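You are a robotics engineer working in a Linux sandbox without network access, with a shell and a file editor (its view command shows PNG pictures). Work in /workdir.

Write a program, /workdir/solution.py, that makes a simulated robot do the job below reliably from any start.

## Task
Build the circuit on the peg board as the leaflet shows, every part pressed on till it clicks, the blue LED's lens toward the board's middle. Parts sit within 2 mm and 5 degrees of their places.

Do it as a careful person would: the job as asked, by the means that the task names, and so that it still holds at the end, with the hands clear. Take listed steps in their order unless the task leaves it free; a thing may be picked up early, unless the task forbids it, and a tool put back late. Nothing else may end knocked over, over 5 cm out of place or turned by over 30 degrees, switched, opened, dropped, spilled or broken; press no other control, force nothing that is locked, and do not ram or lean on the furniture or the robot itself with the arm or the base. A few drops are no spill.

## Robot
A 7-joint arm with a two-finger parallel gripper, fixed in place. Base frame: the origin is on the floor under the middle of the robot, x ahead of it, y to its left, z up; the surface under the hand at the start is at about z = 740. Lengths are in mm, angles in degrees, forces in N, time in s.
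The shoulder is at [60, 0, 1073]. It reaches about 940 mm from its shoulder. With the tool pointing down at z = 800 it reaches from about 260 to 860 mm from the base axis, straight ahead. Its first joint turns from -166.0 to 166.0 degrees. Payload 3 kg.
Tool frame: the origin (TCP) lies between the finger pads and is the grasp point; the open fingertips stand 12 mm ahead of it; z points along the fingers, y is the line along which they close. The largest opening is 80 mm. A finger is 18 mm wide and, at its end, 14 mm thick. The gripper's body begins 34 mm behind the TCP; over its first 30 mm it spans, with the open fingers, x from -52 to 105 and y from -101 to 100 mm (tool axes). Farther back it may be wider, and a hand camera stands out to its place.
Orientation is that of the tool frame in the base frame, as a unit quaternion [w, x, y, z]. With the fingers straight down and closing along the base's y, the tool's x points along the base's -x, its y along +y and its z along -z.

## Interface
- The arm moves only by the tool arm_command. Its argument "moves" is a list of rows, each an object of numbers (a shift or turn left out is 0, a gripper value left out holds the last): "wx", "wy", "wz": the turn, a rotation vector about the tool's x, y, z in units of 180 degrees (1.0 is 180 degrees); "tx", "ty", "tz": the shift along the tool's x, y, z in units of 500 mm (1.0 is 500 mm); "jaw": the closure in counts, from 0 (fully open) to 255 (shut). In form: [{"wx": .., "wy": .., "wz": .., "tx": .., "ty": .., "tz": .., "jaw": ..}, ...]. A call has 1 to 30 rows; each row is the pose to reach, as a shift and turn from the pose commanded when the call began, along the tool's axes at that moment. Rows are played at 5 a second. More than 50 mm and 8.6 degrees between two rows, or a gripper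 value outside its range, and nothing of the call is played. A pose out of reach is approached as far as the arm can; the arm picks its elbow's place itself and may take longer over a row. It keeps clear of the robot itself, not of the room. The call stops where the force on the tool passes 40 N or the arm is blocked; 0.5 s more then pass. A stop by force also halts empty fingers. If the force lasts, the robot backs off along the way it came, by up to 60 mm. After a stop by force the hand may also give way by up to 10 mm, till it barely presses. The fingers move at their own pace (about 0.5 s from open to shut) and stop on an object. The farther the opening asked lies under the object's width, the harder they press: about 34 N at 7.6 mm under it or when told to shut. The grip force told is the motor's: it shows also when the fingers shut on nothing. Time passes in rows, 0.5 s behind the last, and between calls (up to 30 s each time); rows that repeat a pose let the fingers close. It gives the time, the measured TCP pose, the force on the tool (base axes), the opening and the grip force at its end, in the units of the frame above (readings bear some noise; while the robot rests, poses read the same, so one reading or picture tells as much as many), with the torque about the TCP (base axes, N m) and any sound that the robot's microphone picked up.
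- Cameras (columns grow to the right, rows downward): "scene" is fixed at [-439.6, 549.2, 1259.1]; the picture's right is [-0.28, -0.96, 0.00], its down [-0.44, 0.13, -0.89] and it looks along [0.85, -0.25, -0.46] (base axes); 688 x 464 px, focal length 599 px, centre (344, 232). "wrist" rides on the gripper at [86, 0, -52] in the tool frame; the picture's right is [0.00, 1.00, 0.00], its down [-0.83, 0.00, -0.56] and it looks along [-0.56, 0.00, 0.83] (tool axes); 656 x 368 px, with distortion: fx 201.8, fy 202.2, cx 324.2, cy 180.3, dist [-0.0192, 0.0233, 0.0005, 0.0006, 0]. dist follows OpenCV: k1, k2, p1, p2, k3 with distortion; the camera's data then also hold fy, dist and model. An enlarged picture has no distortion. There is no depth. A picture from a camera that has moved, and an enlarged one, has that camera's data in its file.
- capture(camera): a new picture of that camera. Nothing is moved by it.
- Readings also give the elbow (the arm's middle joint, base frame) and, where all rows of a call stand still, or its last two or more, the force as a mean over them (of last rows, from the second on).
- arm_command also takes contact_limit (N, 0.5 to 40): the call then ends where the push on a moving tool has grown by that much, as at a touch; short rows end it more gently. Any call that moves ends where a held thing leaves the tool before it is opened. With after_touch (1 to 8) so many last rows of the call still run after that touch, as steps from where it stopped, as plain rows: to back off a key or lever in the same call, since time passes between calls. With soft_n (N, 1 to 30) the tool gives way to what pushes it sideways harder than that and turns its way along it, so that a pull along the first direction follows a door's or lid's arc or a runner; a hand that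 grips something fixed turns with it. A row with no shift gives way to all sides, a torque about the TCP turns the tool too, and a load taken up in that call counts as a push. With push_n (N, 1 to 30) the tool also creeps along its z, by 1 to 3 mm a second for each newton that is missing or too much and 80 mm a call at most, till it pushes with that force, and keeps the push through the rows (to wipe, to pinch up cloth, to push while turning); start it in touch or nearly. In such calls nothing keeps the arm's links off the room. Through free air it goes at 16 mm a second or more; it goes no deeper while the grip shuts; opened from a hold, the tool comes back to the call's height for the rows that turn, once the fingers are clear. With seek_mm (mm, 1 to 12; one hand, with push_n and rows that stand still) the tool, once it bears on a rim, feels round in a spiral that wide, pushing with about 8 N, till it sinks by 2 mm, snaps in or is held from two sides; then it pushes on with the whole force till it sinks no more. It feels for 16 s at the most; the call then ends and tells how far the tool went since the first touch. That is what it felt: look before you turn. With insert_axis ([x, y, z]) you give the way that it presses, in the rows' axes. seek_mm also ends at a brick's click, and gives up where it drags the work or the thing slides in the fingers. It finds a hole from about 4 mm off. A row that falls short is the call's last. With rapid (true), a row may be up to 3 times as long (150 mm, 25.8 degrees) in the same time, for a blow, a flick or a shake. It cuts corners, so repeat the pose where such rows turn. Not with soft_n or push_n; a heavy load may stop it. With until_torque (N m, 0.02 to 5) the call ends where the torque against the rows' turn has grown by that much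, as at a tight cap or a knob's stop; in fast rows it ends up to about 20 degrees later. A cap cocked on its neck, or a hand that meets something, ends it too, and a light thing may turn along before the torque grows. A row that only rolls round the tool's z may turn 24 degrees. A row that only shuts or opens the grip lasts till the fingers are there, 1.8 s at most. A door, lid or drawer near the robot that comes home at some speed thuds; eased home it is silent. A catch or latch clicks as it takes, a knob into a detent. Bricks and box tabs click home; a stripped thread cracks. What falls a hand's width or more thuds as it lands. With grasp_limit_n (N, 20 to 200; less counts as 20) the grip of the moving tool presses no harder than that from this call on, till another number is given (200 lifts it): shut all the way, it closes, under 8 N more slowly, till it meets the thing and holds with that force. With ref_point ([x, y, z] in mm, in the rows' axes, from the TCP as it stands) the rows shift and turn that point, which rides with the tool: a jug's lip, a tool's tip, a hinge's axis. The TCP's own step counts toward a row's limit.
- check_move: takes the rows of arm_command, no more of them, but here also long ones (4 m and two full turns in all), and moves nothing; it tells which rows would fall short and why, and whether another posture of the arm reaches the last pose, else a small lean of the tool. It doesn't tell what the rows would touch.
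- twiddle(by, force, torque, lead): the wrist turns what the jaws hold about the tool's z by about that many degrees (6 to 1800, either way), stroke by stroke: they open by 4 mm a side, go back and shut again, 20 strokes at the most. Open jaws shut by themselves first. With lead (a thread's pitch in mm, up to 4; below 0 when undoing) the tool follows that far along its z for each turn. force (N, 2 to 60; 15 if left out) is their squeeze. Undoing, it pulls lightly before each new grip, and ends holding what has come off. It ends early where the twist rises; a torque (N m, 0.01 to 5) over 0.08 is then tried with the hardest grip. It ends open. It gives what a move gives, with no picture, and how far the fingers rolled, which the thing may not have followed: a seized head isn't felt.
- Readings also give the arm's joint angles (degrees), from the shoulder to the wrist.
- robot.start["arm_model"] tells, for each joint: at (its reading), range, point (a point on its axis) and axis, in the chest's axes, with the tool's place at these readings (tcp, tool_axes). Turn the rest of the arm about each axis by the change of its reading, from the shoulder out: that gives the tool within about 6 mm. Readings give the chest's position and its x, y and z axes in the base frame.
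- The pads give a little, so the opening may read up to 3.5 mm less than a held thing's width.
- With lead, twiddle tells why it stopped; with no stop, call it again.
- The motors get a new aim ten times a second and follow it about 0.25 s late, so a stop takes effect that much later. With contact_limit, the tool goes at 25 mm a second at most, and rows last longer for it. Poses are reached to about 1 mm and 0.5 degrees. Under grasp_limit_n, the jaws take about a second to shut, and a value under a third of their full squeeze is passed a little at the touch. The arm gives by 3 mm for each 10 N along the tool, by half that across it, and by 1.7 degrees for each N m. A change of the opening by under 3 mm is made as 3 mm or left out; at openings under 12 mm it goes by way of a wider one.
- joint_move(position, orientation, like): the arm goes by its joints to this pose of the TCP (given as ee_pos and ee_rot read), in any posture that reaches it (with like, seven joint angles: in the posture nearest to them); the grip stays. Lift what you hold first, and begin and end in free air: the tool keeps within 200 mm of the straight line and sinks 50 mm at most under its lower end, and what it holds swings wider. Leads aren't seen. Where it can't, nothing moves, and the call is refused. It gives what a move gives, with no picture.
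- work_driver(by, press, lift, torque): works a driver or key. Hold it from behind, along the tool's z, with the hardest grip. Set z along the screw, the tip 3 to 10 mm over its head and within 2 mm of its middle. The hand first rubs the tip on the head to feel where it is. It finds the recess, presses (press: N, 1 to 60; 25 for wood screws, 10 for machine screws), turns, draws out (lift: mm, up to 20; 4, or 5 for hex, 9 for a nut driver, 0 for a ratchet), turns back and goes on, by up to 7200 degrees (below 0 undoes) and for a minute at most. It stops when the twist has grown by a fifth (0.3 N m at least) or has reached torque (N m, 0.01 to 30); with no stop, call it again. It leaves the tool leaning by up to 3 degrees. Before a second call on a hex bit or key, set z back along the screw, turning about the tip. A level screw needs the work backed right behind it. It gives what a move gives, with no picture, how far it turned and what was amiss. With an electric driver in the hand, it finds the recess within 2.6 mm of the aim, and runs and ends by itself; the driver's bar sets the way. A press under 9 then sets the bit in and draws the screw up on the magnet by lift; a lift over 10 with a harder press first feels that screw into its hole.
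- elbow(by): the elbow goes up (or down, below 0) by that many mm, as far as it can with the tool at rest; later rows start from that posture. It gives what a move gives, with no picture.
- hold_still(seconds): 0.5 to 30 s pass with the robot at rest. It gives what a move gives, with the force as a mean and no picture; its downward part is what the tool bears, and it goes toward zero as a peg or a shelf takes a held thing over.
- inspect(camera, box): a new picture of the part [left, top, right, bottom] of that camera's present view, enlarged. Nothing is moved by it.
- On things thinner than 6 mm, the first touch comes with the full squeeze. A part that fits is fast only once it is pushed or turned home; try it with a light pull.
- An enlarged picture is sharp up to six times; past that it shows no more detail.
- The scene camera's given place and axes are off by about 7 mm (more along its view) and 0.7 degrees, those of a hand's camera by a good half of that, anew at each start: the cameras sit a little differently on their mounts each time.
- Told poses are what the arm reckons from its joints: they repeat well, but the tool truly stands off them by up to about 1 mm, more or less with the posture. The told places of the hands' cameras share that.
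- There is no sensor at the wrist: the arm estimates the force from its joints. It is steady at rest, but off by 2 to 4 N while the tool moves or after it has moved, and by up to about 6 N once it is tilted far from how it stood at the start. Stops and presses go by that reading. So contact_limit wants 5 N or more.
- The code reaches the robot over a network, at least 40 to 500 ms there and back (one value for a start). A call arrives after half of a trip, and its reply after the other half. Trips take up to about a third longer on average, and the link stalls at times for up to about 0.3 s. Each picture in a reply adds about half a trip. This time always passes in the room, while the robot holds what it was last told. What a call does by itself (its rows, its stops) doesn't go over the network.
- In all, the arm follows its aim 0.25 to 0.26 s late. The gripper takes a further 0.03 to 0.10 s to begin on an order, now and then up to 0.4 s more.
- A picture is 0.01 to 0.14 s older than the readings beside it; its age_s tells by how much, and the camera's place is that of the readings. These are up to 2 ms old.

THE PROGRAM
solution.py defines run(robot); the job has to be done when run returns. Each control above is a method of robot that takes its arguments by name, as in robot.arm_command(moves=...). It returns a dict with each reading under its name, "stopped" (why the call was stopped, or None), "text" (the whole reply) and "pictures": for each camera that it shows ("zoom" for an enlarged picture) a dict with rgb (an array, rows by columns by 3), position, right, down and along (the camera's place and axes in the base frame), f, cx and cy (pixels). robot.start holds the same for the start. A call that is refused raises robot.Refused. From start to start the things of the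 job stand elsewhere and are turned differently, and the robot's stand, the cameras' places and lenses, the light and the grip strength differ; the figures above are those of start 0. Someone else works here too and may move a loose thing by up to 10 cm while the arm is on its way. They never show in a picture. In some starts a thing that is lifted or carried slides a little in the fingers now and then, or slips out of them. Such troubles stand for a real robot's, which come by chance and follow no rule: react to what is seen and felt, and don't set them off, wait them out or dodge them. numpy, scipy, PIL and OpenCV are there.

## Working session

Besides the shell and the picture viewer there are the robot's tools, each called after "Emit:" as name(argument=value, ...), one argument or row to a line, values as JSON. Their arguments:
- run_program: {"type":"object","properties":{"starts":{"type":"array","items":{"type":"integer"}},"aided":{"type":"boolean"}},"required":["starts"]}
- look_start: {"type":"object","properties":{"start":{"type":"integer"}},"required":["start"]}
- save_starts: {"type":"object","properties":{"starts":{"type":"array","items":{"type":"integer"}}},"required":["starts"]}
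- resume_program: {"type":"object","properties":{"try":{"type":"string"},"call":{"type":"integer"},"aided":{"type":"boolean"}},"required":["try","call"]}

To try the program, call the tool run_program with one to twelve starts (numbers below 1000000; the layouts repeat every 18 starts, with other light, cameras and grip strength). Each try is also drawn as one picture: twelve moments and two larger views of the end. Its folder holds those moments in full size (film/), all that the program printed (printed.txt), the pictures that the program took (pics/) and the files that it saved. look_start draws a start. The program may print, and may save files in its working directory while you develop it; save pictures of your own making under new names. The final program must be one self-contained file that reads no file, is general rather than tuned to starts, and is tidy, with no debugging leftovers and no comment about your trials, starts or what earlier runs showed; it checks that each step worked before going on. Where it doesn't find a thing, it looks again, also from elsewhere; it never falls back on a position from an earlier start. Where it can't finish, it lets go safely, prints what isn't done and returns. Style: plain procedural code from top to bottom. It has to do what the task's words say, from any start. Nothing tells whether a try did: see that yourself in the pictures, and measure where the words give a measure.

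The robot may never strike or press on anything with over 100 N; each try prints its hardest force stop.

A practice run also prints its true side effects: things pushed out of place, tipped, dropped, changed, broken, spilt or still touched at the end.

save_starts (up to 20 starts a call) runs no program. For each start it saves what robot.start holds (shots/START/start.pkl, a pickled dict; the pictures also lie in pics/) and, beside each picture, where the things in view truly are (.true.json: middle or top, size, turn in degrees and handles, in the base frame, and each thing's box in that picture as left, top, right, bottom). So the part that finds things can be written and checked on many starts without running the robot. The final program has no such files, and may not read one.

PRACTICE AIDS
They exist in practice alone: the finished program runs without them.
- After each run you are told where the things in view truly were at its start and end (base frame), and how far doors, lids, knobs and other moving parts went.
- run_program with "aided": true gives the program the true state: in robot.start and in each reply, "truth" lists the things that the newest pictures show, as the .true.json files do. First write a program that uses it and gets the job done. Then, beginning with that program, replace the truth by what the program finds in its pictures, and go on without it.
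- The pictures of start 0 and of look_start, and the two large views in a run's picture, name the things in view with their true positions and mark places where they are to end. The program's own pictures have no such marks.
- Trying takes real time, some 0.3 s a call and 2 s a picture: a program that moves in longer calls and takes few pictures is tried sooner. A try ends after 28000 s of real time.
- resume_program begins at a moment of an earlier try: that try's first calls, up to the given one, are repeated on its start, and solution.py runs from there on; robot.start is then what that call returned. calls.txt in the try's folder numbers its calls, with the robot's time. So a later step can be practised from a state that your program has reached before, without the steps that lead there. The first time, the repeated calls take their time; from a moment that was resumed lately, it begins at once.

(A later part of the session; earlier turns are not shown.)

```bash
cd /workdir && cat src/k_act.py src/j_plan.py
```

```text
# ---------------------------------------------------------------- handling the parts

LYING = (0.1, 0.1, 30, 30, 30, 0.1)  # the stiffness of a thing that can only slide on the table


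def holding(job):
    return max(0.8, job.load.hold.width - 4.5) < job.reading["opening"] < job.load.hold.width + 3.5


def rise(job):
    """Draws the tool back along its fingers, and up to its height for travelling."""
    start = aim_of(job)
    if start[2, 3] < job.table + OVER - 1:
        back = start if job.load else start @ lift(-HOVER)
        top = lift(max(0, job.table + OVER - back[2, 3])) @ back
        play(job, line(job, start, back, 10) + line(job, back, top, 20) + [top])


def let_go(job):
    set_jaws(job, min(80, max(job.reading["opening"], job.load.hold.width) + 6))
    job.load = None
    rise(job)


def on_board(job, part):
    return (np.abs(apply(inv(job.board) @ part.pose, part.kind.corners)[:, :2]) < (153, 111)).all(1).any()


def sight_part(job, part):
    """A loose part's pose as seen from close by, or None if it no longer lies there."""
    view = look(job, apply(part.pose, 1.25 * part.kind.corners))
    mark_things(job, view)
    for model in (part.kind, part.kind.print):
        T = fit([view], model, part.pose, (4, 2, 1, 0.6), LYING, np.eye(4))[0]
        agreed, sought = agreement([view], model, T, 1)
        share = agreed / max(sought, 1)  #dbg
        note("hover", round(share, 2), unstep(inv(part.pose) @ T)[[0, 1, 5]], pic=(view, model, T) if share < 0.7 else None)  #dbg
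        if agreed > 0.55 * sought and norm(T[:3, 3] - part.pose[:3, 3]) < (1.5 if on_board(job, part) else 4):
            return T
    return part.pose if on_board(job, part) or job.doubt > 2 else None


def reach_in(job, T):
    """Brings the open fingers to T, minding what they touch. True if they got there."""
    if settle(job, T @ lift(-14)) and move(job, T, stride=7, contact_limit=10):
        settle(job, T)
    if norm(tool_pose(job)[:3, 3] - T[:3, 3]) > 1.5: note("descent failed", str(job.reading["stopped"])[:30], unstep(inv(T) @ tool_pose(job)), job.miss, np.round(job.reading["joint angles"]))  #dbg
    return norm(tool_pose(job)[:3, 3] - T[:3, 3]) < 2.2


def pick(job, grip):
    """Takes the part as planned if it still lies there, and lifts it."""
    part = grip.part
    job.loose = [other for other in job.loose if other is not part]
    job.failed.append(grip.tool)
    T = sight_part(job, part) if travel(job, grip.tool @ lift(-HOVER), grip.opening) else None
    if T is None or not reach_in(job, T @ inv(part.pose) @ grip.tool):
        return False
    job.load, grip.held = grip, squared(inv(tool_pose(job)) @ T, grip.hold)
    set_jaws(job, 0, grasp_limit_n=60)
    note("gripped", job.reading["opening"], job.reading["gripper_force"], grip.held[:3, 3])  #dbg
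    if holding(job):
        rise(job)
    if holding(job) and tool_pose(job)[2, 3] > job.table + OVER - 20:
        job.failed.pop()
        return True
    note("lift failed", job.reading["stopped"], job.reading["opening"])  #dbg
    let_go(job)
    return False


def look_again(job, kind, T):
    """Finds how a part that was left at T has come to lie. True if it is face up."""
    known, patch = len(job.loose), prism(footprint(kind, T)[:, :2], job.table)
    views = scan(job, (patch.min(0) + patch.max(0)) / 2 + (0, 0, 10), np.full(2, max(kind.size) + 25))
    if len(job.loose) == known:
        hunt(job, views, patch)
    return any(tilt_of(part.pose) < 20 for part in job.loose[known:])


def set_down(job):
    """Sets the held part down on a free spot, as upright as it can be, and looks how it lies. False if it got lost."""
    kind, held = job.load.kind, job.load.held
    for spare in (2, 1, 0):
        T = plan_landing(job, kind, held, min(80, job.load.hold.width + 6)) if spare else None
        T = job.load.tool if T is None else T
        note("landing", (T @ held)[:3, 3], "tilt", round(tilt_of(T @ held)), "lean", round(180 - tilt_of(T)))  #dbg
        if travel(job, lift(14) @ T) or not holding(job):
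            break
        job.failed.append(T)
    arrived = holding(job)
    if arrived:
        move(job, T, stride=3, contact_limit=8)
    note("set down", arrived, str(job.reading["stopped"])[:50], job.reading["opening"], unstep(inv(T) @ tool_pose(job))[:3], np.round(job.reading["joint angles"]))  #dbg
    let_go(job)
    if tilt_of(T @ held) > 90:
        job.failed.append(T)
    if arrived:
        look_again(job, kind, T @ held)
    return arrived


def topple(job, part):
    """Brushes a link that lies on its side over onto its sockets. None if that is no option."""
    if part.kind not in LINKS or not 37 < tilt_of(part.pose) < 110 or job.doubt > 3:
        return None
    facing, solids = unit(part.pose[:3, 2] * (1, 1, 0)), obstacles(job, part)
    for x, side in product(sorted(part.kind.studs[:-1] + 14, key=abs), (90, -90)):
        T = pose(apply(part.pose, (x, 0, 0)) + (0, 0, 14)) @ turn("z", heading(facing) + side) @ DOWN
        start, end = pose(23 * facing) @ T, pose(5 * facing) @ T
        if has_room(job, start, 0, solids) and has_room(job, end, 0, solids) and not distrust(job, start):
            note("== topple", part.pose[:3, 3].round(), round(tilt_of(part.pose)), x)  #dbg
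            job.loose = [other for other in job.loose if other is not part]
            job.failed.append(start)
            if travel(job, start @ lift(-HOVER), 0) and reach_in(job, start):
                move(job, end, stride=3, contact_limit=8)
            note("brushed", str(job.reading["stopped"])[:40], unstep(inv(end) @ tool_pose(job))[:3])  #dbg
            rise(job)
            return look_again(job, part.kind, part.pose)
    return None


def sight_load(job):
    """Measures how the part sits in the fingers. False if it has slid too far to be pressed on."""
    kind, held = job.load.kind, job.load.held
    view = look(job, apply(tool_pose(job) @ held, np.clip(1.3 * kind.corners, -55, 55)), past_load=False)

    def tried(x, z, pitch, stiffness):
        start = view.tool @ pose((x, 0, z)) @ pose(held[:3, 3]) @ turn("y", pitch) @ pose(-held[:3, 3]) @ held
        return fit([view], kind.print, start, (3, 2, 1, 0.6), (0.1, 2, 3 * stiffness, 0.3, 4 * stiffness, 3), view.tool)

    T, share = tried(0, -0.5, 0, 1)
    if share < 0.8:
        slid = max((tried(*start, 0.2) for start in product((0, 3, -3, 6, -6), (-2, 2), (0, 6, -6))), key=lambda f: f[1])
        note("  slid?", round(share, 2), round(slid[1], 2))  #dbg
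        T, share = slid if slid[1] > share + 0.1 else (T, share)
    now = inv(view.tool) @ T
    note("  in hand", round(share, 2), (now - held)[:3, 3], unstep(now @ inv(held))[3:], pic=(view, kind.print, T) if share < 0.8 else None)  #dbg
    if share < 0.55:
        return False
    across, sockets = now[:3, :3] @ job.load.hold.axis, apply(now, (0, 0, -PLATE))
    roll, pitch = np.degrees(np.arctan(across[2] / across[1])), unstep(now @ inv(held))[4]
    job.load.held = pose(sockets) @ turn("x", -np.clip(roll, -3, 3)) @ pose(-sockets) @ now  # the studs forgive that much
    return abs(pitch) < 4 and abs(roll) < 11


def press(job, T, force=31.0):
    """Presses straight down with the force from T, where the part would be home, and lets up. True if it snapped."""
    job.heard = ""
    if not settle(job, lift(3.5) @ T):
        return False
    T, outward = lift(-3.5) @ aim_of(job), unit((T[:3, 3] - job.shoulder)[:2])

    def lowered(depths):
        """The arm leans outward as it presses, which aiming inward makes up for."""
        return [pose(np.r_[-0.22 * max(depth, 0) * outward, -depth]) @ T for depth in depths]

    depth, goal = -3.5, force / 3
    for _ in range(4):
        depths = [*np.arange(depth + 1, 1.5, 1.0), *np.arange(max(depth + 1.5, 2), goal, 1.5)]
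        through = play(job, lowered(depths + [goal] * 3), pressing=True)
        missing = force - job.reading["ft_force"][2]
        note("press", round(goal, 1), job.heard, str(job.reading["stopped"])[:30], job.reading["ft_force"], (tool_pose(job) - T)[2, 3].round(1))  #dbg
        if "snap" in job.heard or missing < 3 or job.load and not holding(job):
            break
        depth, goal = (goal, min(19, goal + missing / 2)) if through else (0, goal)
    play(job, lowered([min(goal, 3), 0, 0] if through else [0, 0]), pressing=True)
    return "snap" in job.heard


def press_ends(job, kind, seat):
    """Presses a seated part on with a fingertip on each of its ends."""
    ways = [seat @ lift(12.5) @ turn("z", side) @ DOWN for side in (90, -90)]
    T = min(ways, key=lambda T: twisting(job, aim_of(job), T))
    snapped = travel(job, lift(12) @ T, min(70, 2 * kind.studs[-1] - 14)) and press(job, T)
    rise(job)
    return snapped


def bring_over(job):
    """Brings the held part close over its place, following the board if that is moved. Gives the place's pose, or None."""
    for _ in range(3):
        T = job.board @ job.load.seat @ inv(job.load.held)
        if not has_room(job, lift(1.5) @ T, job.load.hold.width + 5, obstacles(job), 0):
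            note("no room there")  #dbg
            return None
        if not (travel(job, lift(job.table + OVER - T[2, 3]) @ T) and holding(job)):
            return None
        high = sight_board(job, [look(job, [T[:3, 3]], 1)])
        if high is not None:
            T = high @ job.load.seat @ inv(job.load.held)
            if not (move(job, lift(9) @ T, stride=20) and holding(job)):
                note("lowering failed", str(job.reading["stopped"])[:40], job.miss)  #dbg
                return None
            low = sight_board(job, [look(job, [T[:3, 3]], 1)])
            if low is not None:
                return high @ step(unstep(inv(high) @ low) / 2) @ job.load.seat
        if not follow_board(job):
            return None
    return None


def press_on(job):
    """Carries the held part to its place and presses it on. False if it is still loose, in the hand or not."""
    kind = job.load.kind
    for offset in (0, 1.2, -1.2):
        seat = bring_over(job)
        if seat is None or not sight_load(job):
            break
        T = seat @ inv(job.load.held) @ pose((offset, 0, 0))
        if not has_room(job, T, job.load.hold.width + 5, solids_of(job.done, job.board) + job.tall, 0):
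            note("no room as held")  #dbg
            break
        if kind is BATTERY:  # it cannot be held over its studs
            press(job, T, 7)
            let_go(job)
            if press_ends(job, kind, seat):
                return True
            job.loose.append(SimpleNamespace(kind=kind, pose=lift(1) @ seat))
            return False
        if press(job, T):
            note("  truth", (inv(tool_pose(job)) @ seat - job.load.held)[:3, 3])  #dbg
            let_go(job)
            return True
    rise(job)
    return False


def shift_board(job):
    """Draws the board clear of the leaflet, by a link that is fast on it."""
    shift = plan_shift(job)
    note("== shift board", shift if shift is None else shift[:3, 3])  #dbg
    links = [place for place in job.done if place.kind in LINKS and shift is not None]
    for place, side in product(sorted(links, key=lambda place: norm(place.pose[:2, 3])), (0, 180)):
        grip = place.pose @ turn("z", side) @ DOWN @ lift(-7.5)
        solids = scenery(job) + solids_of([other for other in job.done if other is not place], job.board)
        if has_room(job, job.board @ grip, 20, solids) and travel(job, lift(HOVER) @ job.board @ grip, 20):
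            board = sight_board(job, [look(job, [job.board[:3, 3]], 1)])
            if board is None or not reach_in(job, board @ grip):
                return False
            set_jaws(job, 0)
            move(job, shift @ aim_of(job), stride=3, contact_limit=30)
            note("shifted", job.reading["stopped"], job.reading["ft_force"], job.reading["opening"])  #dbg
            job.board = pose((tool_pose(job) - board @ grip)[:3, 3] * (1, 1, 0)) @ job.board
            set_jaws(job, 20)
            rise(job)
            job.reference = look_over_board(job)
            return True
    return False


# ---------------------------------------------------------------- planning grips

HOVER = 28.0  # how far short of a grip the tool stops to look


def obstacles(job, but=None):
    others = [part for part in job.loose if part is not but]
    return scenery(job) + (job.clutter + job.strays if job.doubt < 3 else []) + solids_of(others) + solids_of(job.done, job.board)


def has_room(job, T, opening, solids, least=0.8):
    """Whether the hand can come to T along its fingers, and leave it upward, among the solids."""
    return (all(clearance(fingers(P, opening) + placed(P, BODY), solids, least) >= least
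                for P in (T, lift(9) @ T, T @ lift(-HOVER)))
            and clearance(placed(T, BODY), solids, 3) >= 3
            and all(reachable(job, P) for P in (T, lift(50) @ T, T @ lift(-HOVER))))


def opening_for(job, part, hold, T, solids):
    """The widest handy opening with which the hand has room to take the part at T, or None."""
    own = solids_of([part])
    for spare in (9, 4.5):
        opening = min(80, hold.width + spare)
        if has_room(job, T, opening, solids) and clearance(fingers(T, opening) + placed(T, BODY), own, 1) > 0.7:
            closed = fingers(T, hold.width + 2.5)
            return opening if clearance(closed, own, 1) > -0.2 else None
    return None


def squared(held, hold):
    """A part's pose in the tool's frame once the pads have centred and squared it."""
    across, centre = held[:3, :3] @ hold.axis, apply(held, hold.centre)
    spin = np.degrees(np.cross(across, (0, np.sign(across[1]), 0)))
    return step(np.r_[centre * (1, 0, 1), spin]) @ pose(-centre) @ held


def twisting(job, *poses):
    return np.abs(np.diff([lean_and_twist(job, T)[1] for T in poses])).sum()


def distrust(job, T):
    """An extra cost for tool poses like those that have failed."""
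    return 4 * sum(norm(T[:3, 3] - F[:3, 3]) < 5 and norm(unstep(inv(F) @ T)[3:]) < 12 for F in job.failed)


def plan_direct(job, place):
    """A grip across a loose part that takes it straight to the place, or None."""
    options, fallen = [], solids_of([part for part in job.loose if on_board(job, part)]) + job.strays * (job.doubt < 3)
    if fallen and clearance(solids_of([place], job.board), fallen) < 1:
        return None
    for part in [part for part in job.loose if part.kind is place.kind and tilt_of(part.pose) < 20]:
        roll = np.degrees(np.arcsin(part.pose[2, 1]))
        flips = (0,) if part.kind in (BATTERY, LED) else (0, 180)
        holds = [hold for hold in part.kind.holds if hold.cost < 1.5]
        for hold, side, flip, depth in product(holds, (90, -90), flips, (8.9, 9.6)):
            level = part.pose @ pose(hold.centre) @ turn("x", -roll * (abs(roll) < 5) * hold.axis[1])
            T = level @ turn("z", heading(hold.axis) + side) @ DOWN @ lift(-depth)
            seat = place.pose @ turn("z", flip)
            there = job.board @ seat @ inv(squared(inv(T) @ part.pose, hold))
            cost = 2 * hold.cost + 2 * (depth - 8.9) + twisting(job, aim_of(job), T, there) / 150 + distrust(job, T)
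            cost += 0.1 * max(0, (inv(part.pose) @ T)[1, 0] * part.kind.middle)
            if distrust(job, T) < 8:
                options.append(SimpleNamespace(part=part, kind=part.kind, hold=hold, tool=T, seat=seat, there=there, cost=cost))
    for grip in sorted(options, key=lambda grip: grip.cost):
        solids = obstacles(job, grip.part)
        grip.opening = opening_for(job, grip.part, grip.hold, grip.tool, solids)
        if grip.opening and has_room(job, grip.there, grip.hold.width + 5, solids):
            return grip
    return None


def footprint(kind, T):
    """The corners of a part that is let go at T, before and after it has tipped face up about the lowest of them."""
    points, tilt = apply(T, kind.corners), tilt_of(T) * (tilt_of(T) < 125)
    foot = points[np.argmin(points[:, 2])]
    return np.vstack([points, apply(step(np.r_[foot, tilt * unit(np.cross(T[:3, 2], (0, 0, 1)))]), points - foot)])


def uprighted(kind, held, T, opening):
    """The best way to stand a held part on level ground: its cost, and the tool's pose over the origin."""
    part = T @ held
    tilt, axis, steepest = tilt_of(part), unit(np.cross(part[:3, 2], (0, 0, 1))), 97
    if kind is SIX and tilt > 125:  # too long to be rolled over between its ends, it is tipped end over end
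        axis, steepest = T[:3, 1] * np.sign(np.cross(part[:3, 3] - T[:3, 3], (0, 0, -1)) @ T[:3, 1]), 66
    angles = np.linspace(0, tilt, 2 + int(tilt / 3))
    turns = Rotation.from_rotvec(np.outer(angles, axis), degrees=True).as_matrix() @ T[:3, :3]
    ups = turns[:, 2].T
    tips = np.vstack([s.corners for s in fingers(np.eye(4), opening)])
    foot = (apply(held, kind.corners) @ ups).min(0) - 0.5
    body = (np.vstack([s.corners for s in BODY]) @ ups).min(0) - 3.5 - 80 * np.maximum(0, ups[2] + 0.5)
    low = np.min([foot, (tips @ ups).min(0) - 1, body], 0)
    left, drop, top_heavy = np.degrees(np.arccos(np.clip(held[:3, 2] @ ups, -1, 1))), foot - low, kind in (LAMP, MOTOR)
    cost = np.where(left > 25, 15 + 0.1 * (tilt + angles if top_heavy else left), (0.3 if top_heavy else 0.05) * left)
    cost += 0.7 * drop + 100 * (drop > (2 if top_heavy else 7)) + 2 * (1 + ups[2])
    if not top_heavy:  # what would fall on its back again is better laid down as it lay
        cost += np.where(left > steepest + 4, 20 + 0.2 * angles, 4 * np.maximum(left - steepest, 0))
    best = np.argmin(cost)
    middle = footprint(kind, pose(rotation=turns[best]) @ held).mean(0)
    return cost[best], pose((-middle[0], -middle[1], -low[best]), turns[best])


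def plan_transfer(job, parts):
    """The best grip of any sort for taking one of these parts to a free spot, or None."""
    options = []
    for part in parts:
        for hold in part.kind.holds:
            across = part.pose[:3, :3] @ hold.axis
            rise = np.degrees(np.arcsin(across[2]))
            askews = [askew for askew in {0, round(rise / 2), round(rise)} if abs(askew) < 26 > abs(rise - askew)]
            for askew, side, lean, aside, depth in product(askews, (1, -1), (-34, -27, -20, -10, 0, 10, 20, 30, 38, 44, 50),
                                                           (0, 3, -3, 5.5, -5.5), (5, 8.9, 10, 11)):
                cost = (hold.cost + abs(askew) / 8 + abs(rise - askew) / 12 + abs(lean) / 15 + abs(aside) / 5
                        + 1.5 * max(0, depth - 8.5))
                shape = (heading(side * across) - 90, side * (rise - askew), lean, aside,
                         depth - hold.width / 2 * np.sin(np.radians(abs(askew))))
                options.append((cost, part, hold, shape))
    best, solids = None, {id(part): obstacles(job, part) for part in parts}
    for cost, part, hold, (twist, roll, lean, aside, depth) in sorted(options, key=lambda option: option[0]):
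        if best and cost > best.cost:
            break
        T = (pose(apply(part.pose, hold.centre)) @ turn("z", twist) @ turn("x", roll) @ DOWN @ turn("y", lean)
             @ pose((-aside, 0, -depth)))
        if apply(T, prism(rectangle(8.2, hold.width / 2 + 16), 12))[:, 2].min() < job.table + 0.8:
            continue
        cost += uprighted(part.kind, squared(inv(T) @ part.pose, hold), T, hold.width + 8)[0] + distrust(job, T)
        if cost < (best.cost if best else 100):
            opening = opening_for(job, part, hold, T, solids[id(part)])
            if opening:
                best = SimpleNamespace(part=part, kind=part.kind, hold=hold, tool=T, opening=opening, cost=cost)
    return best


def plan_landing(job, kind, held, opening, scale=0.25):
    """The tool's pose for setting the held part down on a near, free and level spot, or None."""
    here, solids = aim_of(job), obstacles(job)
    upright = uprighted(kind, held, here, opening)[1]
    taken = plan_mask(job, solids[len(job.grounds):], scale) | plan_mask(job, job.tall, scale, 80)
    spots, rooms = [], []
    for k, ground in enumerate(job.grounds):
        if kind.size[1] < 7 or vivid(job, ground):
            free = plan_mask(job, [ground.solid], scale) & ~taken
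            free &= ~plan_mask(job, [mat.solid for mat in job.grounds[k + 1:]], scale)
            room = cv2.distanceTransform(np.uint8(free), cv2.DIST_L2, 5) / scale
            wide = (room > 30) & (np.indices(room.shape) % 4 == 0).all(0)
            for spot, space in zip(on_plan(job, wide, scale), room[wide]):
                if 380 < radius(job, spot) < 720:
                    spots.append((norm(spot - here[:3, 3]) - 6 * min(space, 75), pose((*spot[:2], ground.top)), room))
    for least, (_, spot, room) in product((28, 16), sorted(spots, key=lambda s: s[0])[:150]):
        poses = [spot @ turn("z", angle) @ upright for angle in range(0, 360, 30)]
        for T in sorted(poses, key=lambda T: twisting(job, here, T)):
            at = (apply(inv(job.plan), footprint(kind, T @ held))[:, :2] + SPAN) * scale
            if sample(room, at[None]).min() > least and not distrust(job, T) and has_room(job, T, opening, solids, 0.5):
                return T
    return None


def room_over(job, board, place):
    """How far the hand stays from the leaflet and the walls as it presses a part on at this place."""
    return clearance(placed(board @ place.pose @ lift(7) @ DOWN, BODY[:1]), job.tall, 20)


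def plan_shift(job):
    """The least shift of the board that leaves the hand room over all open places, or None."""
    others = [mat.solid for mat in job.grounds[1:]] + job.tall + solids_of(job.loose) + job.clutter
    for least, length in product((12, 5), (8, 16, 24, 32, 40)):
        for angle in sorted(range(-180, 180, 15), key=abs):
            shift = pose(apply(turn("z", angle), -length * job.plan[:3, 1]))
            board = placed(shift @ job.board, BOARD.solids)
            if (all(room_over(job, shift @ job.board, place) > least for place in job.todo) and clearance(board, others) > 1
                    and outside(job.grounds[0].solid, board[0].corners * (1, 1, 0) + (0, 0, job.table - 10)).max() < 15):
                return shift
    return None
```

```bash
cd /workdir && cat src/i_find.py src/i_hunt.py src/h_parts.py
```

```text
# ---------------------------------------------------------------- finding the loose parts

ON_EDGE = (38.9, 3.5)
STANCES = ([(kind, kind.size, roll, 0) for kind in LINKS for roll in (0, 50, -50, 90, -90, 158, -158)]
           + [(kind, (kind.size[0], 2), roll, 0) for kind in LINKS for roll in (90, -90)]
           + [(kind, kind.size, 0, 0) for kind in (RESISTOR, CAPACITOR, FUSE)]
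           + [(OVERTURNED, OVERTURNED.size, 165, flip) for flip in (0, 180)]
           + [(kind, ON_EDGE, roll, flip) for kind, roll in ((LAMP, 100), (MOTOR, 100), (OVERTURNED, 90)) for flip in (0, 180)]
           + [(BATTERY, BATTERY.size, 0, flip) for flip in (0, 90, 180, 270)])


def unexplained(views, solids, frame, half, scale):
    """Level slices through what the solids leave unexplained: 1 where all views show a thing, -1 where one shows none."""
    layers = []
    for view in views:
        free = view.known & ~covered(view, solids, 1 + round(2 * view.f / (view.pose[2, 3] - frame[2, 3])))
        layer = SimpleNamespace(**{**vars(view), "image": view.image[..., 3] / 127.5 - 1, "clear": np.float32(free)})
        slices = [top_view(layer, frame @ lift(z), half, scale) for z in (5, 11, 17, 22)]
        layers.append([np.where(valid, image, np.nan) for image, valid in slices])
    return np.nan_to_num(np.fmin.reduce(layers), nan=-0.1)


def blobs_of(mask, least):
    """The mask's patches of at least so many pixels, the largest first."""
    _, labels, sizes, _ = cv2.connectedComponentsWithStats(cv2.morphologyEx(np.uint8(mask), cv2.MORPH_OPEN, np.ones((2, 2))))
    return [labels == 1 + k for k in np.argsort(-sizes[1:, 4]) if sizes[1 + k, 4] >= least]


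def guesses(slices, blob, frame, half, scale):
    """Kinds and rough poses that might account for a blob."""
    bars = {}
    for size in {stance[1] for stance in STANCES}:
        shown, height = (slices[1:].max(0), 12) if size[1] < 4 else (slices[:2].max(0), 8)
        peaks = [peak(np.where(blob, cv2.filter2D(shown, -1, stencil(rectangle(*size), angle, scale)), -1),
                      frame @ lift(height), half, scale, angle) for angle in range(0, 180, 5)]
        filled, T = max(peaks, key=lambda p: p[0])
        if filled > (-0.3 if size[1] < 7 else 0.3):
            bars[size] = T
    return [(kind, bars[size] @ turn("z", flip) @ turn("x", roll) @ pose((0, -kind.middle, 2)))
            for kind, size, roll, flip in STANCES if size in bars]


def colour_at(job, views, T, xs, ys, z=0.0):
    """The middling colour at a grid of points of a part where it glares least; black if a view shows no thing there."""
    x, y = np.meshgrid(xs, ys)
    grid = np.stack([x, y, np.full(x.shape, z)], -1)
    colours = [np.median(sample(view.image, pixels(view, grid, T)), (0, 1)) for view in views]
    return min((colour[:3] * (colour[3] > 100) for colour in colours), key=sum) / job.white


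def named_module(job, views, T):
    """Which module lies face up at T, by its label and what stands on it; and its pose."""
    label = colour_at(job, views, T, np.r_[-33:34:2.0], (-8, -7, -6, 6, 7, 8))
    rim = colour_at(job, views, T, np.r_[-30:31:2.0], (-10.3, 10.3)).mean()
    red, green, blue = hue_of(label)
    if red - blue < 0.2:
        top = min(colour_at(job, views, T, np.r_[-2:3.0] + x, np.r_[-2:3.0] + y, 24.5).mean() for x, y in circle(6, sides=6))
        return (CAPACITOR if label.mean() > 0.86 * rim else SWITCH if label.mean() > 0.5 * rim
                else MOTOR if top > 0.52 * rim else RESISTOR), T
    if green - blue > 1.7 * (red - green):
        return LAMP, T
    lenses = [hue_of(colour_at(job, views, T, np.r_[-1:2.0] + x, (-1, 0, 1), 3))[2] for x in (16, -16)]
    return (LED, T @ turn("z", 180 * np.argmax(lenses))) if max(lenses) > 1.1 else (FUSE, T)


def named_on_edge(views, T):
    """Which module stands on its edge at T, by what juts out from either face; and its pose."""
    for (kind, x, lowest), P in product(((MOTOR, 7.7, 7), (LAMP, 1, 17)), (T, T @ lift(-PLATE) @ turn("x", 180))):
        points = [[(side * x, 0, z) for side in (1, -1) for z in range(lowest, 22, 2)]]
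        if all(sample(view.image[..., 3] * view.known, pixels(view, points, P)).mean() > 105 for view in views):
            return kind, fit(views, kind, P, (2, 1, 0.6))[0]
    return OVERTURNED, T


def best_of(job, views, candidates):
    """The candidate whose edges the views bear out best, or None if they bear out none."""
    best, most = None, 0
    for kind, T in candidates:
        T = fit(views, kind, T, (3, 2, 1, 0.6))[0]
        agreed, sought = agreement(views, kind, T, 0.6)
        if agreed > 0.55 * sought and 2 * agreed - sought > most and apply(T, kind.corners)[:, 2].min() > job.table - 2.5:
            best, most = SimpleNamespace(kind=kind, pose=T), 2 * agreed - sought
    return best


def whole_part(job, views, rough):
    """The best of these guesses, or of the links that it may be a stretch of, if the views show all of it."""
    candidates = []
    for kind, T in rough:
        T = fit(views, kind.contour, T, (7, 4, 2), (0.1, 0.1, 0.3, 0.2, 0.5, 0.1))[0]
        face_up = kind.size == RESISTOR.size and tilt_of(T) < 50
        candidates.append(named_module(job, views, fit(views, kind, T, (2, 1))[0]) if face_up else (kind, T))
    part = best_of(job, views, candidates)
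    if part and part.kind.size == RESISTOR.size and tilt_of(part.pose) < 50:
        part = best_of(job, views, [named_module(job, views, part.pose)])
    if part and part.kind.size == RESISTOR.size and 50 < tilt_of(part.pose) < 135:
        part.kind, part.pose = named_on_edge(views, part.pose)
    if part and part.kind in (TWO, THREE):
        part = best_of(job, views, [(kind, part.pose @ pose((x, 0, 0))) for kind in LINKS
                                    for x in kind.studs - part.kind.studs[0] if x <= kind.studs[-1] - part.kind.studs[-1]])
    if part and all(sample(view.clear, pixels(view, part.kind.corners, part.pose)[None], cv2.BORDER_CONSTANT).min() > 0.99
                    for view in views):
        return part
    return None


def lies_flat(job, part):
    """Whether a part stands face up on its sockets, all on one level ground."""
    feet, corners = apply(part.pose, [(x, 0, -FOOT) for x in part.kind.studs]), apply(part.pose, part.kind.corners)
    for ground in job.grounds[::-1]:
        off = outside(ground.solid, corners * (1, 1, 0) + (0, 0, ground.top - 10))
        if off.min() < 1:
            return off.max() < -1 and tilt_of(part.pose) < 20 and np.abs(feet[:, 2] - ground.top).max() < 3
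    return False


def identify(job, views, frame, half, scale=0.5):
    """Adds the parts that the views show on a level patch and that are not yet known."""
    dismissed = False
    while len(views) > 1:
        slices = unexplained(views, solids_of(job.loose), frame, half, scale)
        blobs = blobs_of(np.where(dismissed, 0, slices[:3].max(0)) > 0, 150 * scale ** 2)
        if not blobs:
            break
        blob = cv2.dilate(np.uint8(blobs[0]), square(3)) > 0
        part = whole_part(job, views, guesses(slices, blob, frame, half, scale))
        if part and all(norm(part.pose[:3, 3] - other.pose[:3, 3]) > 5 for other in job.loose):
            if lies_flat(job, part):
                level = pose(part.pose[:3, 3]) @ turn("z", heading(part.pose[:3, 0]))
                part.pose = fit(views, part.kind, level, (2, 1, 0.6), (0.1, 0.1, 0.1, 300, 300, 0.1))[0]
            job.loose.append(part)
        else:
            dismissed = dismissed | blob


def scan(job, target, half):
    views = look_from_two_sides(job, target, half)
    identify(job, views, pose((*target[:2], job.table)), np.full(2, norm(half)))
    return views


def still_shown(views, part):
    """Whether the views that should show a known part do."""
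    points = np.vstack([s.corners.mean(0) for s in part.kind.solids])
    for view in views:
        at = pixels(view, points, part.pose)[None]
        if sample(np.float32(view.known), at, cv2.BORDER_CONSTANT).min() > 0.99 and sample(view.image, at)[..., 3].mean() < 100:
            return False
    return True


def lacking(job, kind):
    """How many parts of a kind are neither on the board nor known to lie about."""
    return sum(place.kind is kind for place in job.todo) - sum(part.kind is kind for part in job.loose)


def missing(job):
    """Whether a part is lacking that no overturned module can account for."""
    kinds = {place.kind.name: place.kind for place in job.todo}.values()
    short = [kind for kind in kinds for _ in range(lacking(job, kind))]
    return len(short) > -lacking(job, OVERTURNED) or any(kind.size != OVERTURNED.size for kind in short)


def survey(job, views):
    """Scans what the wide views show beyond the known parts, till none is lacking; the rest is kept as clutter."""
    scale, tried = 0.5, []
    for view in views:
        mark_things(job, view)
    job.loose = [part for part in job.loose if still_shown(views, part) and lacking(job, part.kind) >= 0]
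    table = cv2.erode(np.uint8(plan_mask(job, [job.grounds[0].solid], scale)), square(16 * scale)) > 0
    table &= ~plan_mask(job, [job.leaflet], scale, 6)
    job.clutter = []
    while missing(job):
        shown = unexplained(views, solids_of(job.loose), job.plan, SPAN, scale)[:3].max(0) > 0
        shown &= table & ~plan_mask(job, solids_of(job.loose), scale, 8)
        shown = cv2.morphologyEx(np.uint8(shown), cv2.MORPH_CLOSE, square(10 * scale))
        patches = [on_plan(job, blob, scale) for blob in blobs_of(shown, 120 * scale ** 2)]
        patches = [p for p in patches if radius(job, p.mean(0)) < 950]
        tries = [sum(norm(p.mean(0) - spot) < 25 for spot in tried) for p in patches]
        if min(tries, default=2) > 1:
            job.clutter = [solid(prism(p[:, :2], job.table, job.table + 20)) for p in patches]
            return
        here = tool_pose(job)[:3, 3]
        order = sorted(zip(tries, patches), key=lambda pair: (pair[0], norm(pair[1].mean(0) - here)))
        frame = turn("z", azimuth(job, order[0][1].mean(0)))
        group = apply(inv(frame), order[0][1])
        tried.append(order[0][1].mean(0))
        for count, patch in order[1:]:
            larger = np.vstack([group, apply(inv(frame), patch)])
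            if count == 0 and (np.ptp(larger, axis=0)[:2] < (125, 200)).all():
                group = larger
                tried.append(patch.mean(0))
        target = apply(frame, (group.min(0) + group.max(0)) / 2) + (0, 0, 10)
        known = len(job.loose)
        close = scan(job, target, np.maximum(np.ptp(group, axis=0)[:2] / 2 + 18, 55 + 25 * order[0][0]))
        if order[0][0] and len(job.loose) == known:
            hunt(job, close, order[0][1])


def look_over_board(job, margin=0):
    """Two views of the board from fixed perches, each with the board's pose in it; none if the board is lost."""
    for _ in range(2):
        views = []
        for perch in job.perches:
            travel(job, job.board @ perch, 80)
            views.append(look(job, apply(job.board, prism(rectangle(160 + margin, 118 + margin), 0, 25))))
            views[-1].board = sight_board(job, views[-1:])
        unwind(job)
        if all(view.board is not None for view in views):
            return views
        if not follow_board(job):
            break
    return []


def mark_changes(job, view, before):
    """Marks things as on the table, but on the board by how unlike an earlier view from the same perch each pixel is."""
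    mark_things(job, view)
    scale, corners = view.f / (view.pose[2, 3] - view.board[2, 3]), prism(rectangle(160, 118), 8)
    warp = cv2.getPerspectiveTransform(*(np.float32(pixels(v, corners, v.board)) for v in (before, view)))
    old = cv2.warpPerspective(np.dstack([before.image[..., :3], before.clear]), warp, view.clear.shape[::-1])
    there = covered(view, placed(view.board, BOARD.solids + solids_of(job.done)), round(3 * scale))
    view.known = np.where(there, (old[..., 3] > 0.99) & (view.clear > 0), view.known)
    new, old = (np.log(cv2.GaussianBlur(image[..., :3], (0, 0), 0.55 * scale) + 20) for image in (view.image, old))
    off = np.maximum(cv2.erode(old, square(2 * scale)) - new, new - cv2.dilate(old, square(2 * scale))).max(2)
    keep_things(view, np.where(there, np.clip((off - 0.06) / 0.2, 0, 1), view.image[..., 3] / 255), scale)


# ---------------------------------------------------------------- hunting for a part that has fallen
# It may lie in any pose and against any background, so many poses are tried at once on the
# pictures' own edges. An edge's direction is kept as a vector of twice its angle.

SIGHTS = unit(np.random.default_rng(0).normal(size=(300, 3)))


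def steps(v):
    T = np.tile(np.eye(4), (len(v), 1, 1))
    T[:, :3, 3], T[:, :3, :3] = v[:, :3], Rotation.from_rotvec(v[:, 3:], degrees=True).as_matrix()
    return T


def edges_shown(kind, eye):
    """How much each of a part's edge samples counts as seen from the eye."""
    edges = kind.edges
    facing = np.einsum("nij,nj->ni", edges["faces"], unit(eye - edges["at"]))
    shown = (facing.prod(1) < 0) & ~crossings(kind.solids, edges["at"], eye)[0]
    return shown * np.where(edges["tint"][:, 3] > 0, 1, 0.5 * (facing[:, 0] > 0.15))


def grain(job, view, patch):
    """A map of the directions of the view's edges where a part about the patch may show, and that region itself."""
    outline = cv2.convexHull(np.float32(patch[:, :2]))
    near, far = (covered(view, [solid(prism((outline + circle(r, sides=8)).reshape(-1, 2), patch[0, 2], patch[0, 2] + 25))])
                 for r in (7, 30))
    dy, dx = np.gradient(np.log(cv2.GaussianBlur(view.image[..., :3], (0, 0), 0.7) + 20), axis=(0, 1))
    xx, xy, yy = (dx * dx).mean(2), (dx * dy).mean(2), (dy * dy).mean(2)
    inside = (near | far & ~covered(view, solids_of(job.done, job.board), 4)) & ~covered(view, solids_of(job.loose)) & (view.clear > 0)
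    pale = covered(view, [ground.solid for ground in job.grounds if not vivid(job, ground)])
    inside &= ~view.known | pale | (cv2.dilate(view.image[..., 3], square(9)) > 100)
    return np.float32(np.dstack([yy - xx, -2 * xy, xx + yy + 0.0004]) / (xx + yy + 0.0004)[..., None] * inside[..., None])


def likeness(views, maps, edges, shown, poses):
    """For each pose, how many of the edge samples the maps bear out, and how many they ought to."""
    at, along = np.float32(np.c_[edges["at"], np.ones(len(edges))].T), np.float32(edges["along"].T)
    agreed = sought = 0
    for view, image in zip(views, maps):
        P = np.float32((inv(view.pose) @ poses)[:, :3])
        q, a = P @ at, P[..., :3] @ along
        xy = q[:, :2] / q[:, 2:]
        u, v = (a[:, :2] - xy * a[:, 2:]).transpose(1, 0, 2)
        g = sample(image, np.float32(view.centre) + view.f * xy.transpose(0, 2, 1), cv2.BORDER_CONSTANT)
        weight = shown[np.argmin(np.einsum("nij,ni->nj", P[..., :3], P[..., 3]) @ SIGHTS.T, 1)]
        match = (g[..., 0] * (u * u - v * v) + 2 * g[..., 1] * u * v) / (u * u + v * v + 0.05)
        agreed, sought = agreed + (weight * (match + 0.3 * (g[..., 2] - 1))).sum(1), sought + weight.sum(1)
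    return agreed, sought


def sunk(job, kind, poses):
    """Which poses would put the part into the board or the table."""
    x, y, z = ((inv(job.board) @ poses)[:, :3] @ np.c_[kind.corners, np.ones(len(kind.corners))][::3].T).transpose(1, 0, 2)
    return (z < np.where((np.abs(x) < 152) & (np.abs(y) < 110), -1.5, -SHEET - 2.5)).any(1)


def likeliest(job, views, grains, kind, patch):
    """The part's likeliest pose about a patch for each way up that it may lie, each with its merit and share."""
    shown, dice, parts = np.float32([edges_shown(kind, 250 * sight) for sight in SIGHTS]), job.dice, []
    spread = np.array([1.5, 1, 1.5, 150 / kind.size[1] ** 1.4, 80 / kind.size[0], 60 / kind.size[0]])
    for roll in (0, 90, -90, 180):
        starts = np.c_[dice.choice(patch, 9000) + dice.normal((0, 0, 10), (3, 3, 8), (9000, 3)), np.zeros((9000, 2)), dice.uniform(0, 360, 9000)]
        poses = (steps(starts) @ steps(np.outer(dice.normal(0, 15, 9000), np.eye(6)[4]))
                 @ steps(np.outer(dice.normal(roll, 25, 9000), np.eye(6)[3])) @ pose((0, -kind.middle, 0)))
        for blur, count, stride in ((3, 500, 3), (2, 250, 3), (1.2, 100, 2), (0.6, 24, 1), (0.3, 6, 1)):
            maps = [cv2.GaussianBlur(g, (0, 0), blur * view.f / norm(view.pose[:3, 3] - patch[0])) for g, view in zip(grains, views)]

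            def merits(poses):
                agreed, sought = likeness(views, maps, kind.edges[::stride], shown[:, ::stride], poses)
                rolled = np.cos(np.arctan2(poses[:, 2, 1], poses[:, 2, 2]) - np.radians(roll)) < 0.6
                return agreed - 0.09 / blur * sought - 1000 * (rolled | sunk(job, kind, poses))

            merit = merits(poses)
            poses, merit = poses[np.argsort(-merit)[:count]], -np.sort(-merit)[:count]
            for _ in range(60):
                trials = poses @ steps(dice.normal(0, blur * spread, (count, 6)) * dice.integers(2, size=(count, 6)))
                tried = merits(trials)
                poses[tried > merit], merit = trials[tried > merit], np.maximum(merit, tried)
        T, plain = poses[np.argmax(merit)], kind.edges["tint"][:, 3] > 0
        agreed, sought = (np.ravel(likeness(views, maps, kind.edges[plain], shown[:, plain], T[None]))
                          + 0.5 * np.array(agreement(views, SimpleNamespace(solids=kind.solids, edges=kind.edges[~plain]), T, 0.8)))
        parts.append(SimpleNamespace(kind=kind, pose=T, merit=agreed - 0.35 * sought, share=agreed / sought))
    return parts


def hunt(job, views, patch):
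    """Adds the lacking part that the views show about a patch of points, if there is one."""
    kinds = {place.kind.name: place.kind for place in job.todo if lacking(job, place.kind) > 0}
    if len(views) < 2 or not kinds:
        return False
    grains = [grain(job, view, patch) for view in views]
    parts = [part for kind in kinds.values() for part in likeliest(job, views, grains, kind, patch)]
    part = max(parts, key=lambda part: part.merit)
    note("hunt", views[0].k, part.kind.name, part.pose[:3, 3], "share", round(part.share, 2), [(round(p.merit), round(tilt_of(p.pose))) for p in parts], pic=(views[0], part.kind, part.pose))  #dbg
    dump(f"patch{views[0].k:03d}", patch)  #dbg
    if part.share < 0.42 - 0.03 * min(job.doubt, 4):
        return False
    if part.kind is LED and tilt_of(part.pose) < 50:
        part.pose = named_module(job, views, part.pose)[1]
    job.loose.append(part)
    return True


# ---------------------------------------------------------------- the parts
# A part's frame lies on its top face midway between its end studs, x along the row of studs.

PLATE, FOOT = 4.2, 7.35  # the plate's underside, and the sockets' rims, below the top face


def hold(axis, centre, width, cost):
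    """A way to pinch a part: along which of its axes, where, and how wide it is there."""
    return SimpleNamespace(axis=np.eye(3)["xyz".index(axis)], centre=np.array(centre, float), width=width, cost=cost)


def kind_of(name, studs, outline, printed, mounted=(), holds=()):
    """A kind of part: its solids, the edges that show it by its contour, its print or both, and its holds."""
    solids = [solid(prism(outline, -0.4, 0.5 - PLATE)), *mounted]
    solids += [solid(prism(circle(4.85, x, sides=10), 0.5 - PLATE, -FOOT)) for x in studs]
    solids += [solid(prism(circle(1.85, x, sides=6), -0.4, 2.8)) for x in studs]
    contour, printed = np.concatenate([s.edges for s in solids]), np.concatenate(printed)
    (hx, hy), y, z = np.ptp(outline, axis=0) / 2, outline[:, 1].mean(), -PLATE / 2
    offsets = [x for x in (0, 6, -6, 13, -13, 24, -24, 45, -45, 64, -64) if abs(x) < hx - 7]
    holds = list(holds) + [hold("y", (x, y, z), 2 * hy, abs(x) / 6 + y / 2) for x in offsets]
    holds += [hold("z", (x, 0, -2.3), 10.2, 8) for x in (studs[0], studs[-1])]
    holds += [hold(axis, (x, 0, 2), 3.7, 30) for axis in "xy" for x in (studs[0], studs[-1]) if hy < 12]
    if hx < 39:
        holds.append(hold("x", (0, y, z), 2 * hx, 3 if hx < 36 else 12))
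    return SimpleNamespace(name=name, solids=solids, corners=np.vstack([s.corners for s in solids]), size=(hx, hy),
                           middle=y, studs=studs, holds=holds, edges=np.concatenate([contour, printed]),
                           contour=SimpleNamespace(solids=solids, edges=contour),
                           print=SimpleNamespace(solids=solids, edges=printed))


def link(name, count):
    studs = 28 * (np.arange(count) - (count - 1) / 2)
    printed = [marks(circle(4.55, x), 0.3, GREEN) for x in studs]
    printed += [marks(circle(4.8, x), z, GREEN, up=-1) for x in studs for z in (-PLATE, 0.7 - FOOT)]
    printed += [marks([(x + d, -3.5), (x + d, 3.5)], 0, GREEN, 1.0, 1.2) for x in studs[:-1] for d in (11, 14, 17)]
    return kind_of(name, studs, octagon(studs[-1] + 7.1, 6.5, 3.7), printed)


def module(name, label, ink, mounted=(), holds=()):
    """A grey plate with a label; the tint label tells that from the plate, and ink its lines from it."""
    printed = [marks([(x, -7.5), (x, 7.5)], 0, ink, 0.6, 1.2) for x in (-21.41, 21.41)]
    printed += [marks(circle(4.44, x), 0.57, THING if label is None else -label) for x in (-28, 28)]
    if label is not None:
        printed += [marks(octagon(37.55, 9.75, 5.4), 0, label)]
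    return kind_of(name, (-28, 28), octagon(38.9, 11.1, 6.2), printed, mounted, holds)


def column(*rings, x=0.0):
    return solid(*(prism(circle(r, x, sides=12), z) for r, z in rings))


LINKS = TWO, THREE, SIX = link("two-stud link", 2), link("three-stud link", 3), link("six-stud link", 6)
RESISTOR = module("resistor", -LIGHT, LIGHT)
SWITCH = module("switch", -RED, LIGHT, [solid(prism(rectangle(8.4, 4.4), 0, 2.5)), solid(prism(rectangle(6.8, 3), 2.5, 9))])
FUSE = module("fuse", -BLUE, -RED, [solid(prism(rectangle(5, 3), 0, 4))], [hold("y", (0, 0, 3), 6, 8)])
LED = module("LED", -BLUE, LIGHT, [column((2.6, 0), (2.6, 5), x=16)], [hold("y", (16, 0, 3), 5.2, 10)])
CAPACITOR = module("capacitor", None, -LIGHT, [column((2.6, 0), (2.6, 6))], [hold(axis, (0, 0, 4), 5.2, 6) for axis in "xy"])
LAMP = module("lamp", -BLUE, -RED, [column((7.4, 0), (7.4, 4.4)), column((5.5, 4.4), (5.5, 12.5)),
                                    column((4.3, 12.5), (6, 17.5), (5.1, 21.3), (2.3, 23.8))],
              [hold("x", (0, 0, z), 11.8, 3) for z in (9, 12)])
MOTOR = module("motor", -LIGHT, LIGHT, [column((9.9, 0), (9.9, 24.5))],
               [hold("x", (0, 0, z), 19.8, 3) for z in (12, 17)])
OVERTURNED = module("overturned module", None, -LIGHT)  # of whichever kind
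BATTERY = kind_of("battery", (-28, 28), rectangle(38.6, 31.2, 0, 20.7),
                  [marks(circle(4.44, x), 0.57, LIGHT) for x in (-28, 28)]
                  + [marks(rectangle(3.4, 4.6, x, y), 0, RED) for x, y in ((-34.5, 21.2), (34.5, 40.2))],
                  [solid(prism(rectangle(29.4, 19.6, 0, 31), 0, 7), prism(rectangle(29.4, 13, 0, 31.5), 14.3)),
                   *(solid(prism(rectangle(1.3, 19.7, x, 31), 0, 13.3)) for x in (-28.1, 28.1))],
                  [hold("x", (0, 29, 5), 58.8, 0)])

# The leaflet, level by level. A part's x runs from its first peg to its second: so the battery's
# cells lie toward column 0, and the LED's lens toward the board's middle.
CIRCUIT = (((BATTERY, "T2", "R2"), (TWO, "P2", "Q2"), (TWO, "U2", "V2"), (SIX, "P4", "P9"), (SIX, "V4", "V9"),
            (THREE, "R5", "T5"), (THREE, "R7", "T7"), (THREE, "R9", "T9")),
           ((TWO, "Q2", "R2"), (TWO, "T2", "U2"), (SWITCH, "P2", "P4"), (FUSE, "V2", "V4"), (RESISTOR, "P5", "R5"),
            (RESISTOR, "P7", "R7"), (RESISTOR, "T9", "V9"), (LED, "V5", "T5"), (LAMP, "T7", "V7"), (MOTOR, "P9", "R9")),
           ((CAPACITOR, "R5", "R7"), (CAPACITOR, "T7", "T9")))


def places_of_circuit():
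    """Each part's place, as its pose on the board when it is snapped on."""
    return [SimpleNamespace(kind=kind, level=level, name=f"{kind.name} {a}-{b}",
                            pose=pose((peg(a) + peg(b)) / 2) @ lift(12.35 + 7.0 * level) @ turn("z", heading(peg(b) - peg(a))))
            for level, row in enumerate(CIRCUIT) for kind, a, b in row]


def solids_of(parts, frame=np.eye(4)):
    return [s for part in parts for s in placed(frame @ part.pose, part.kind.solids)]
```

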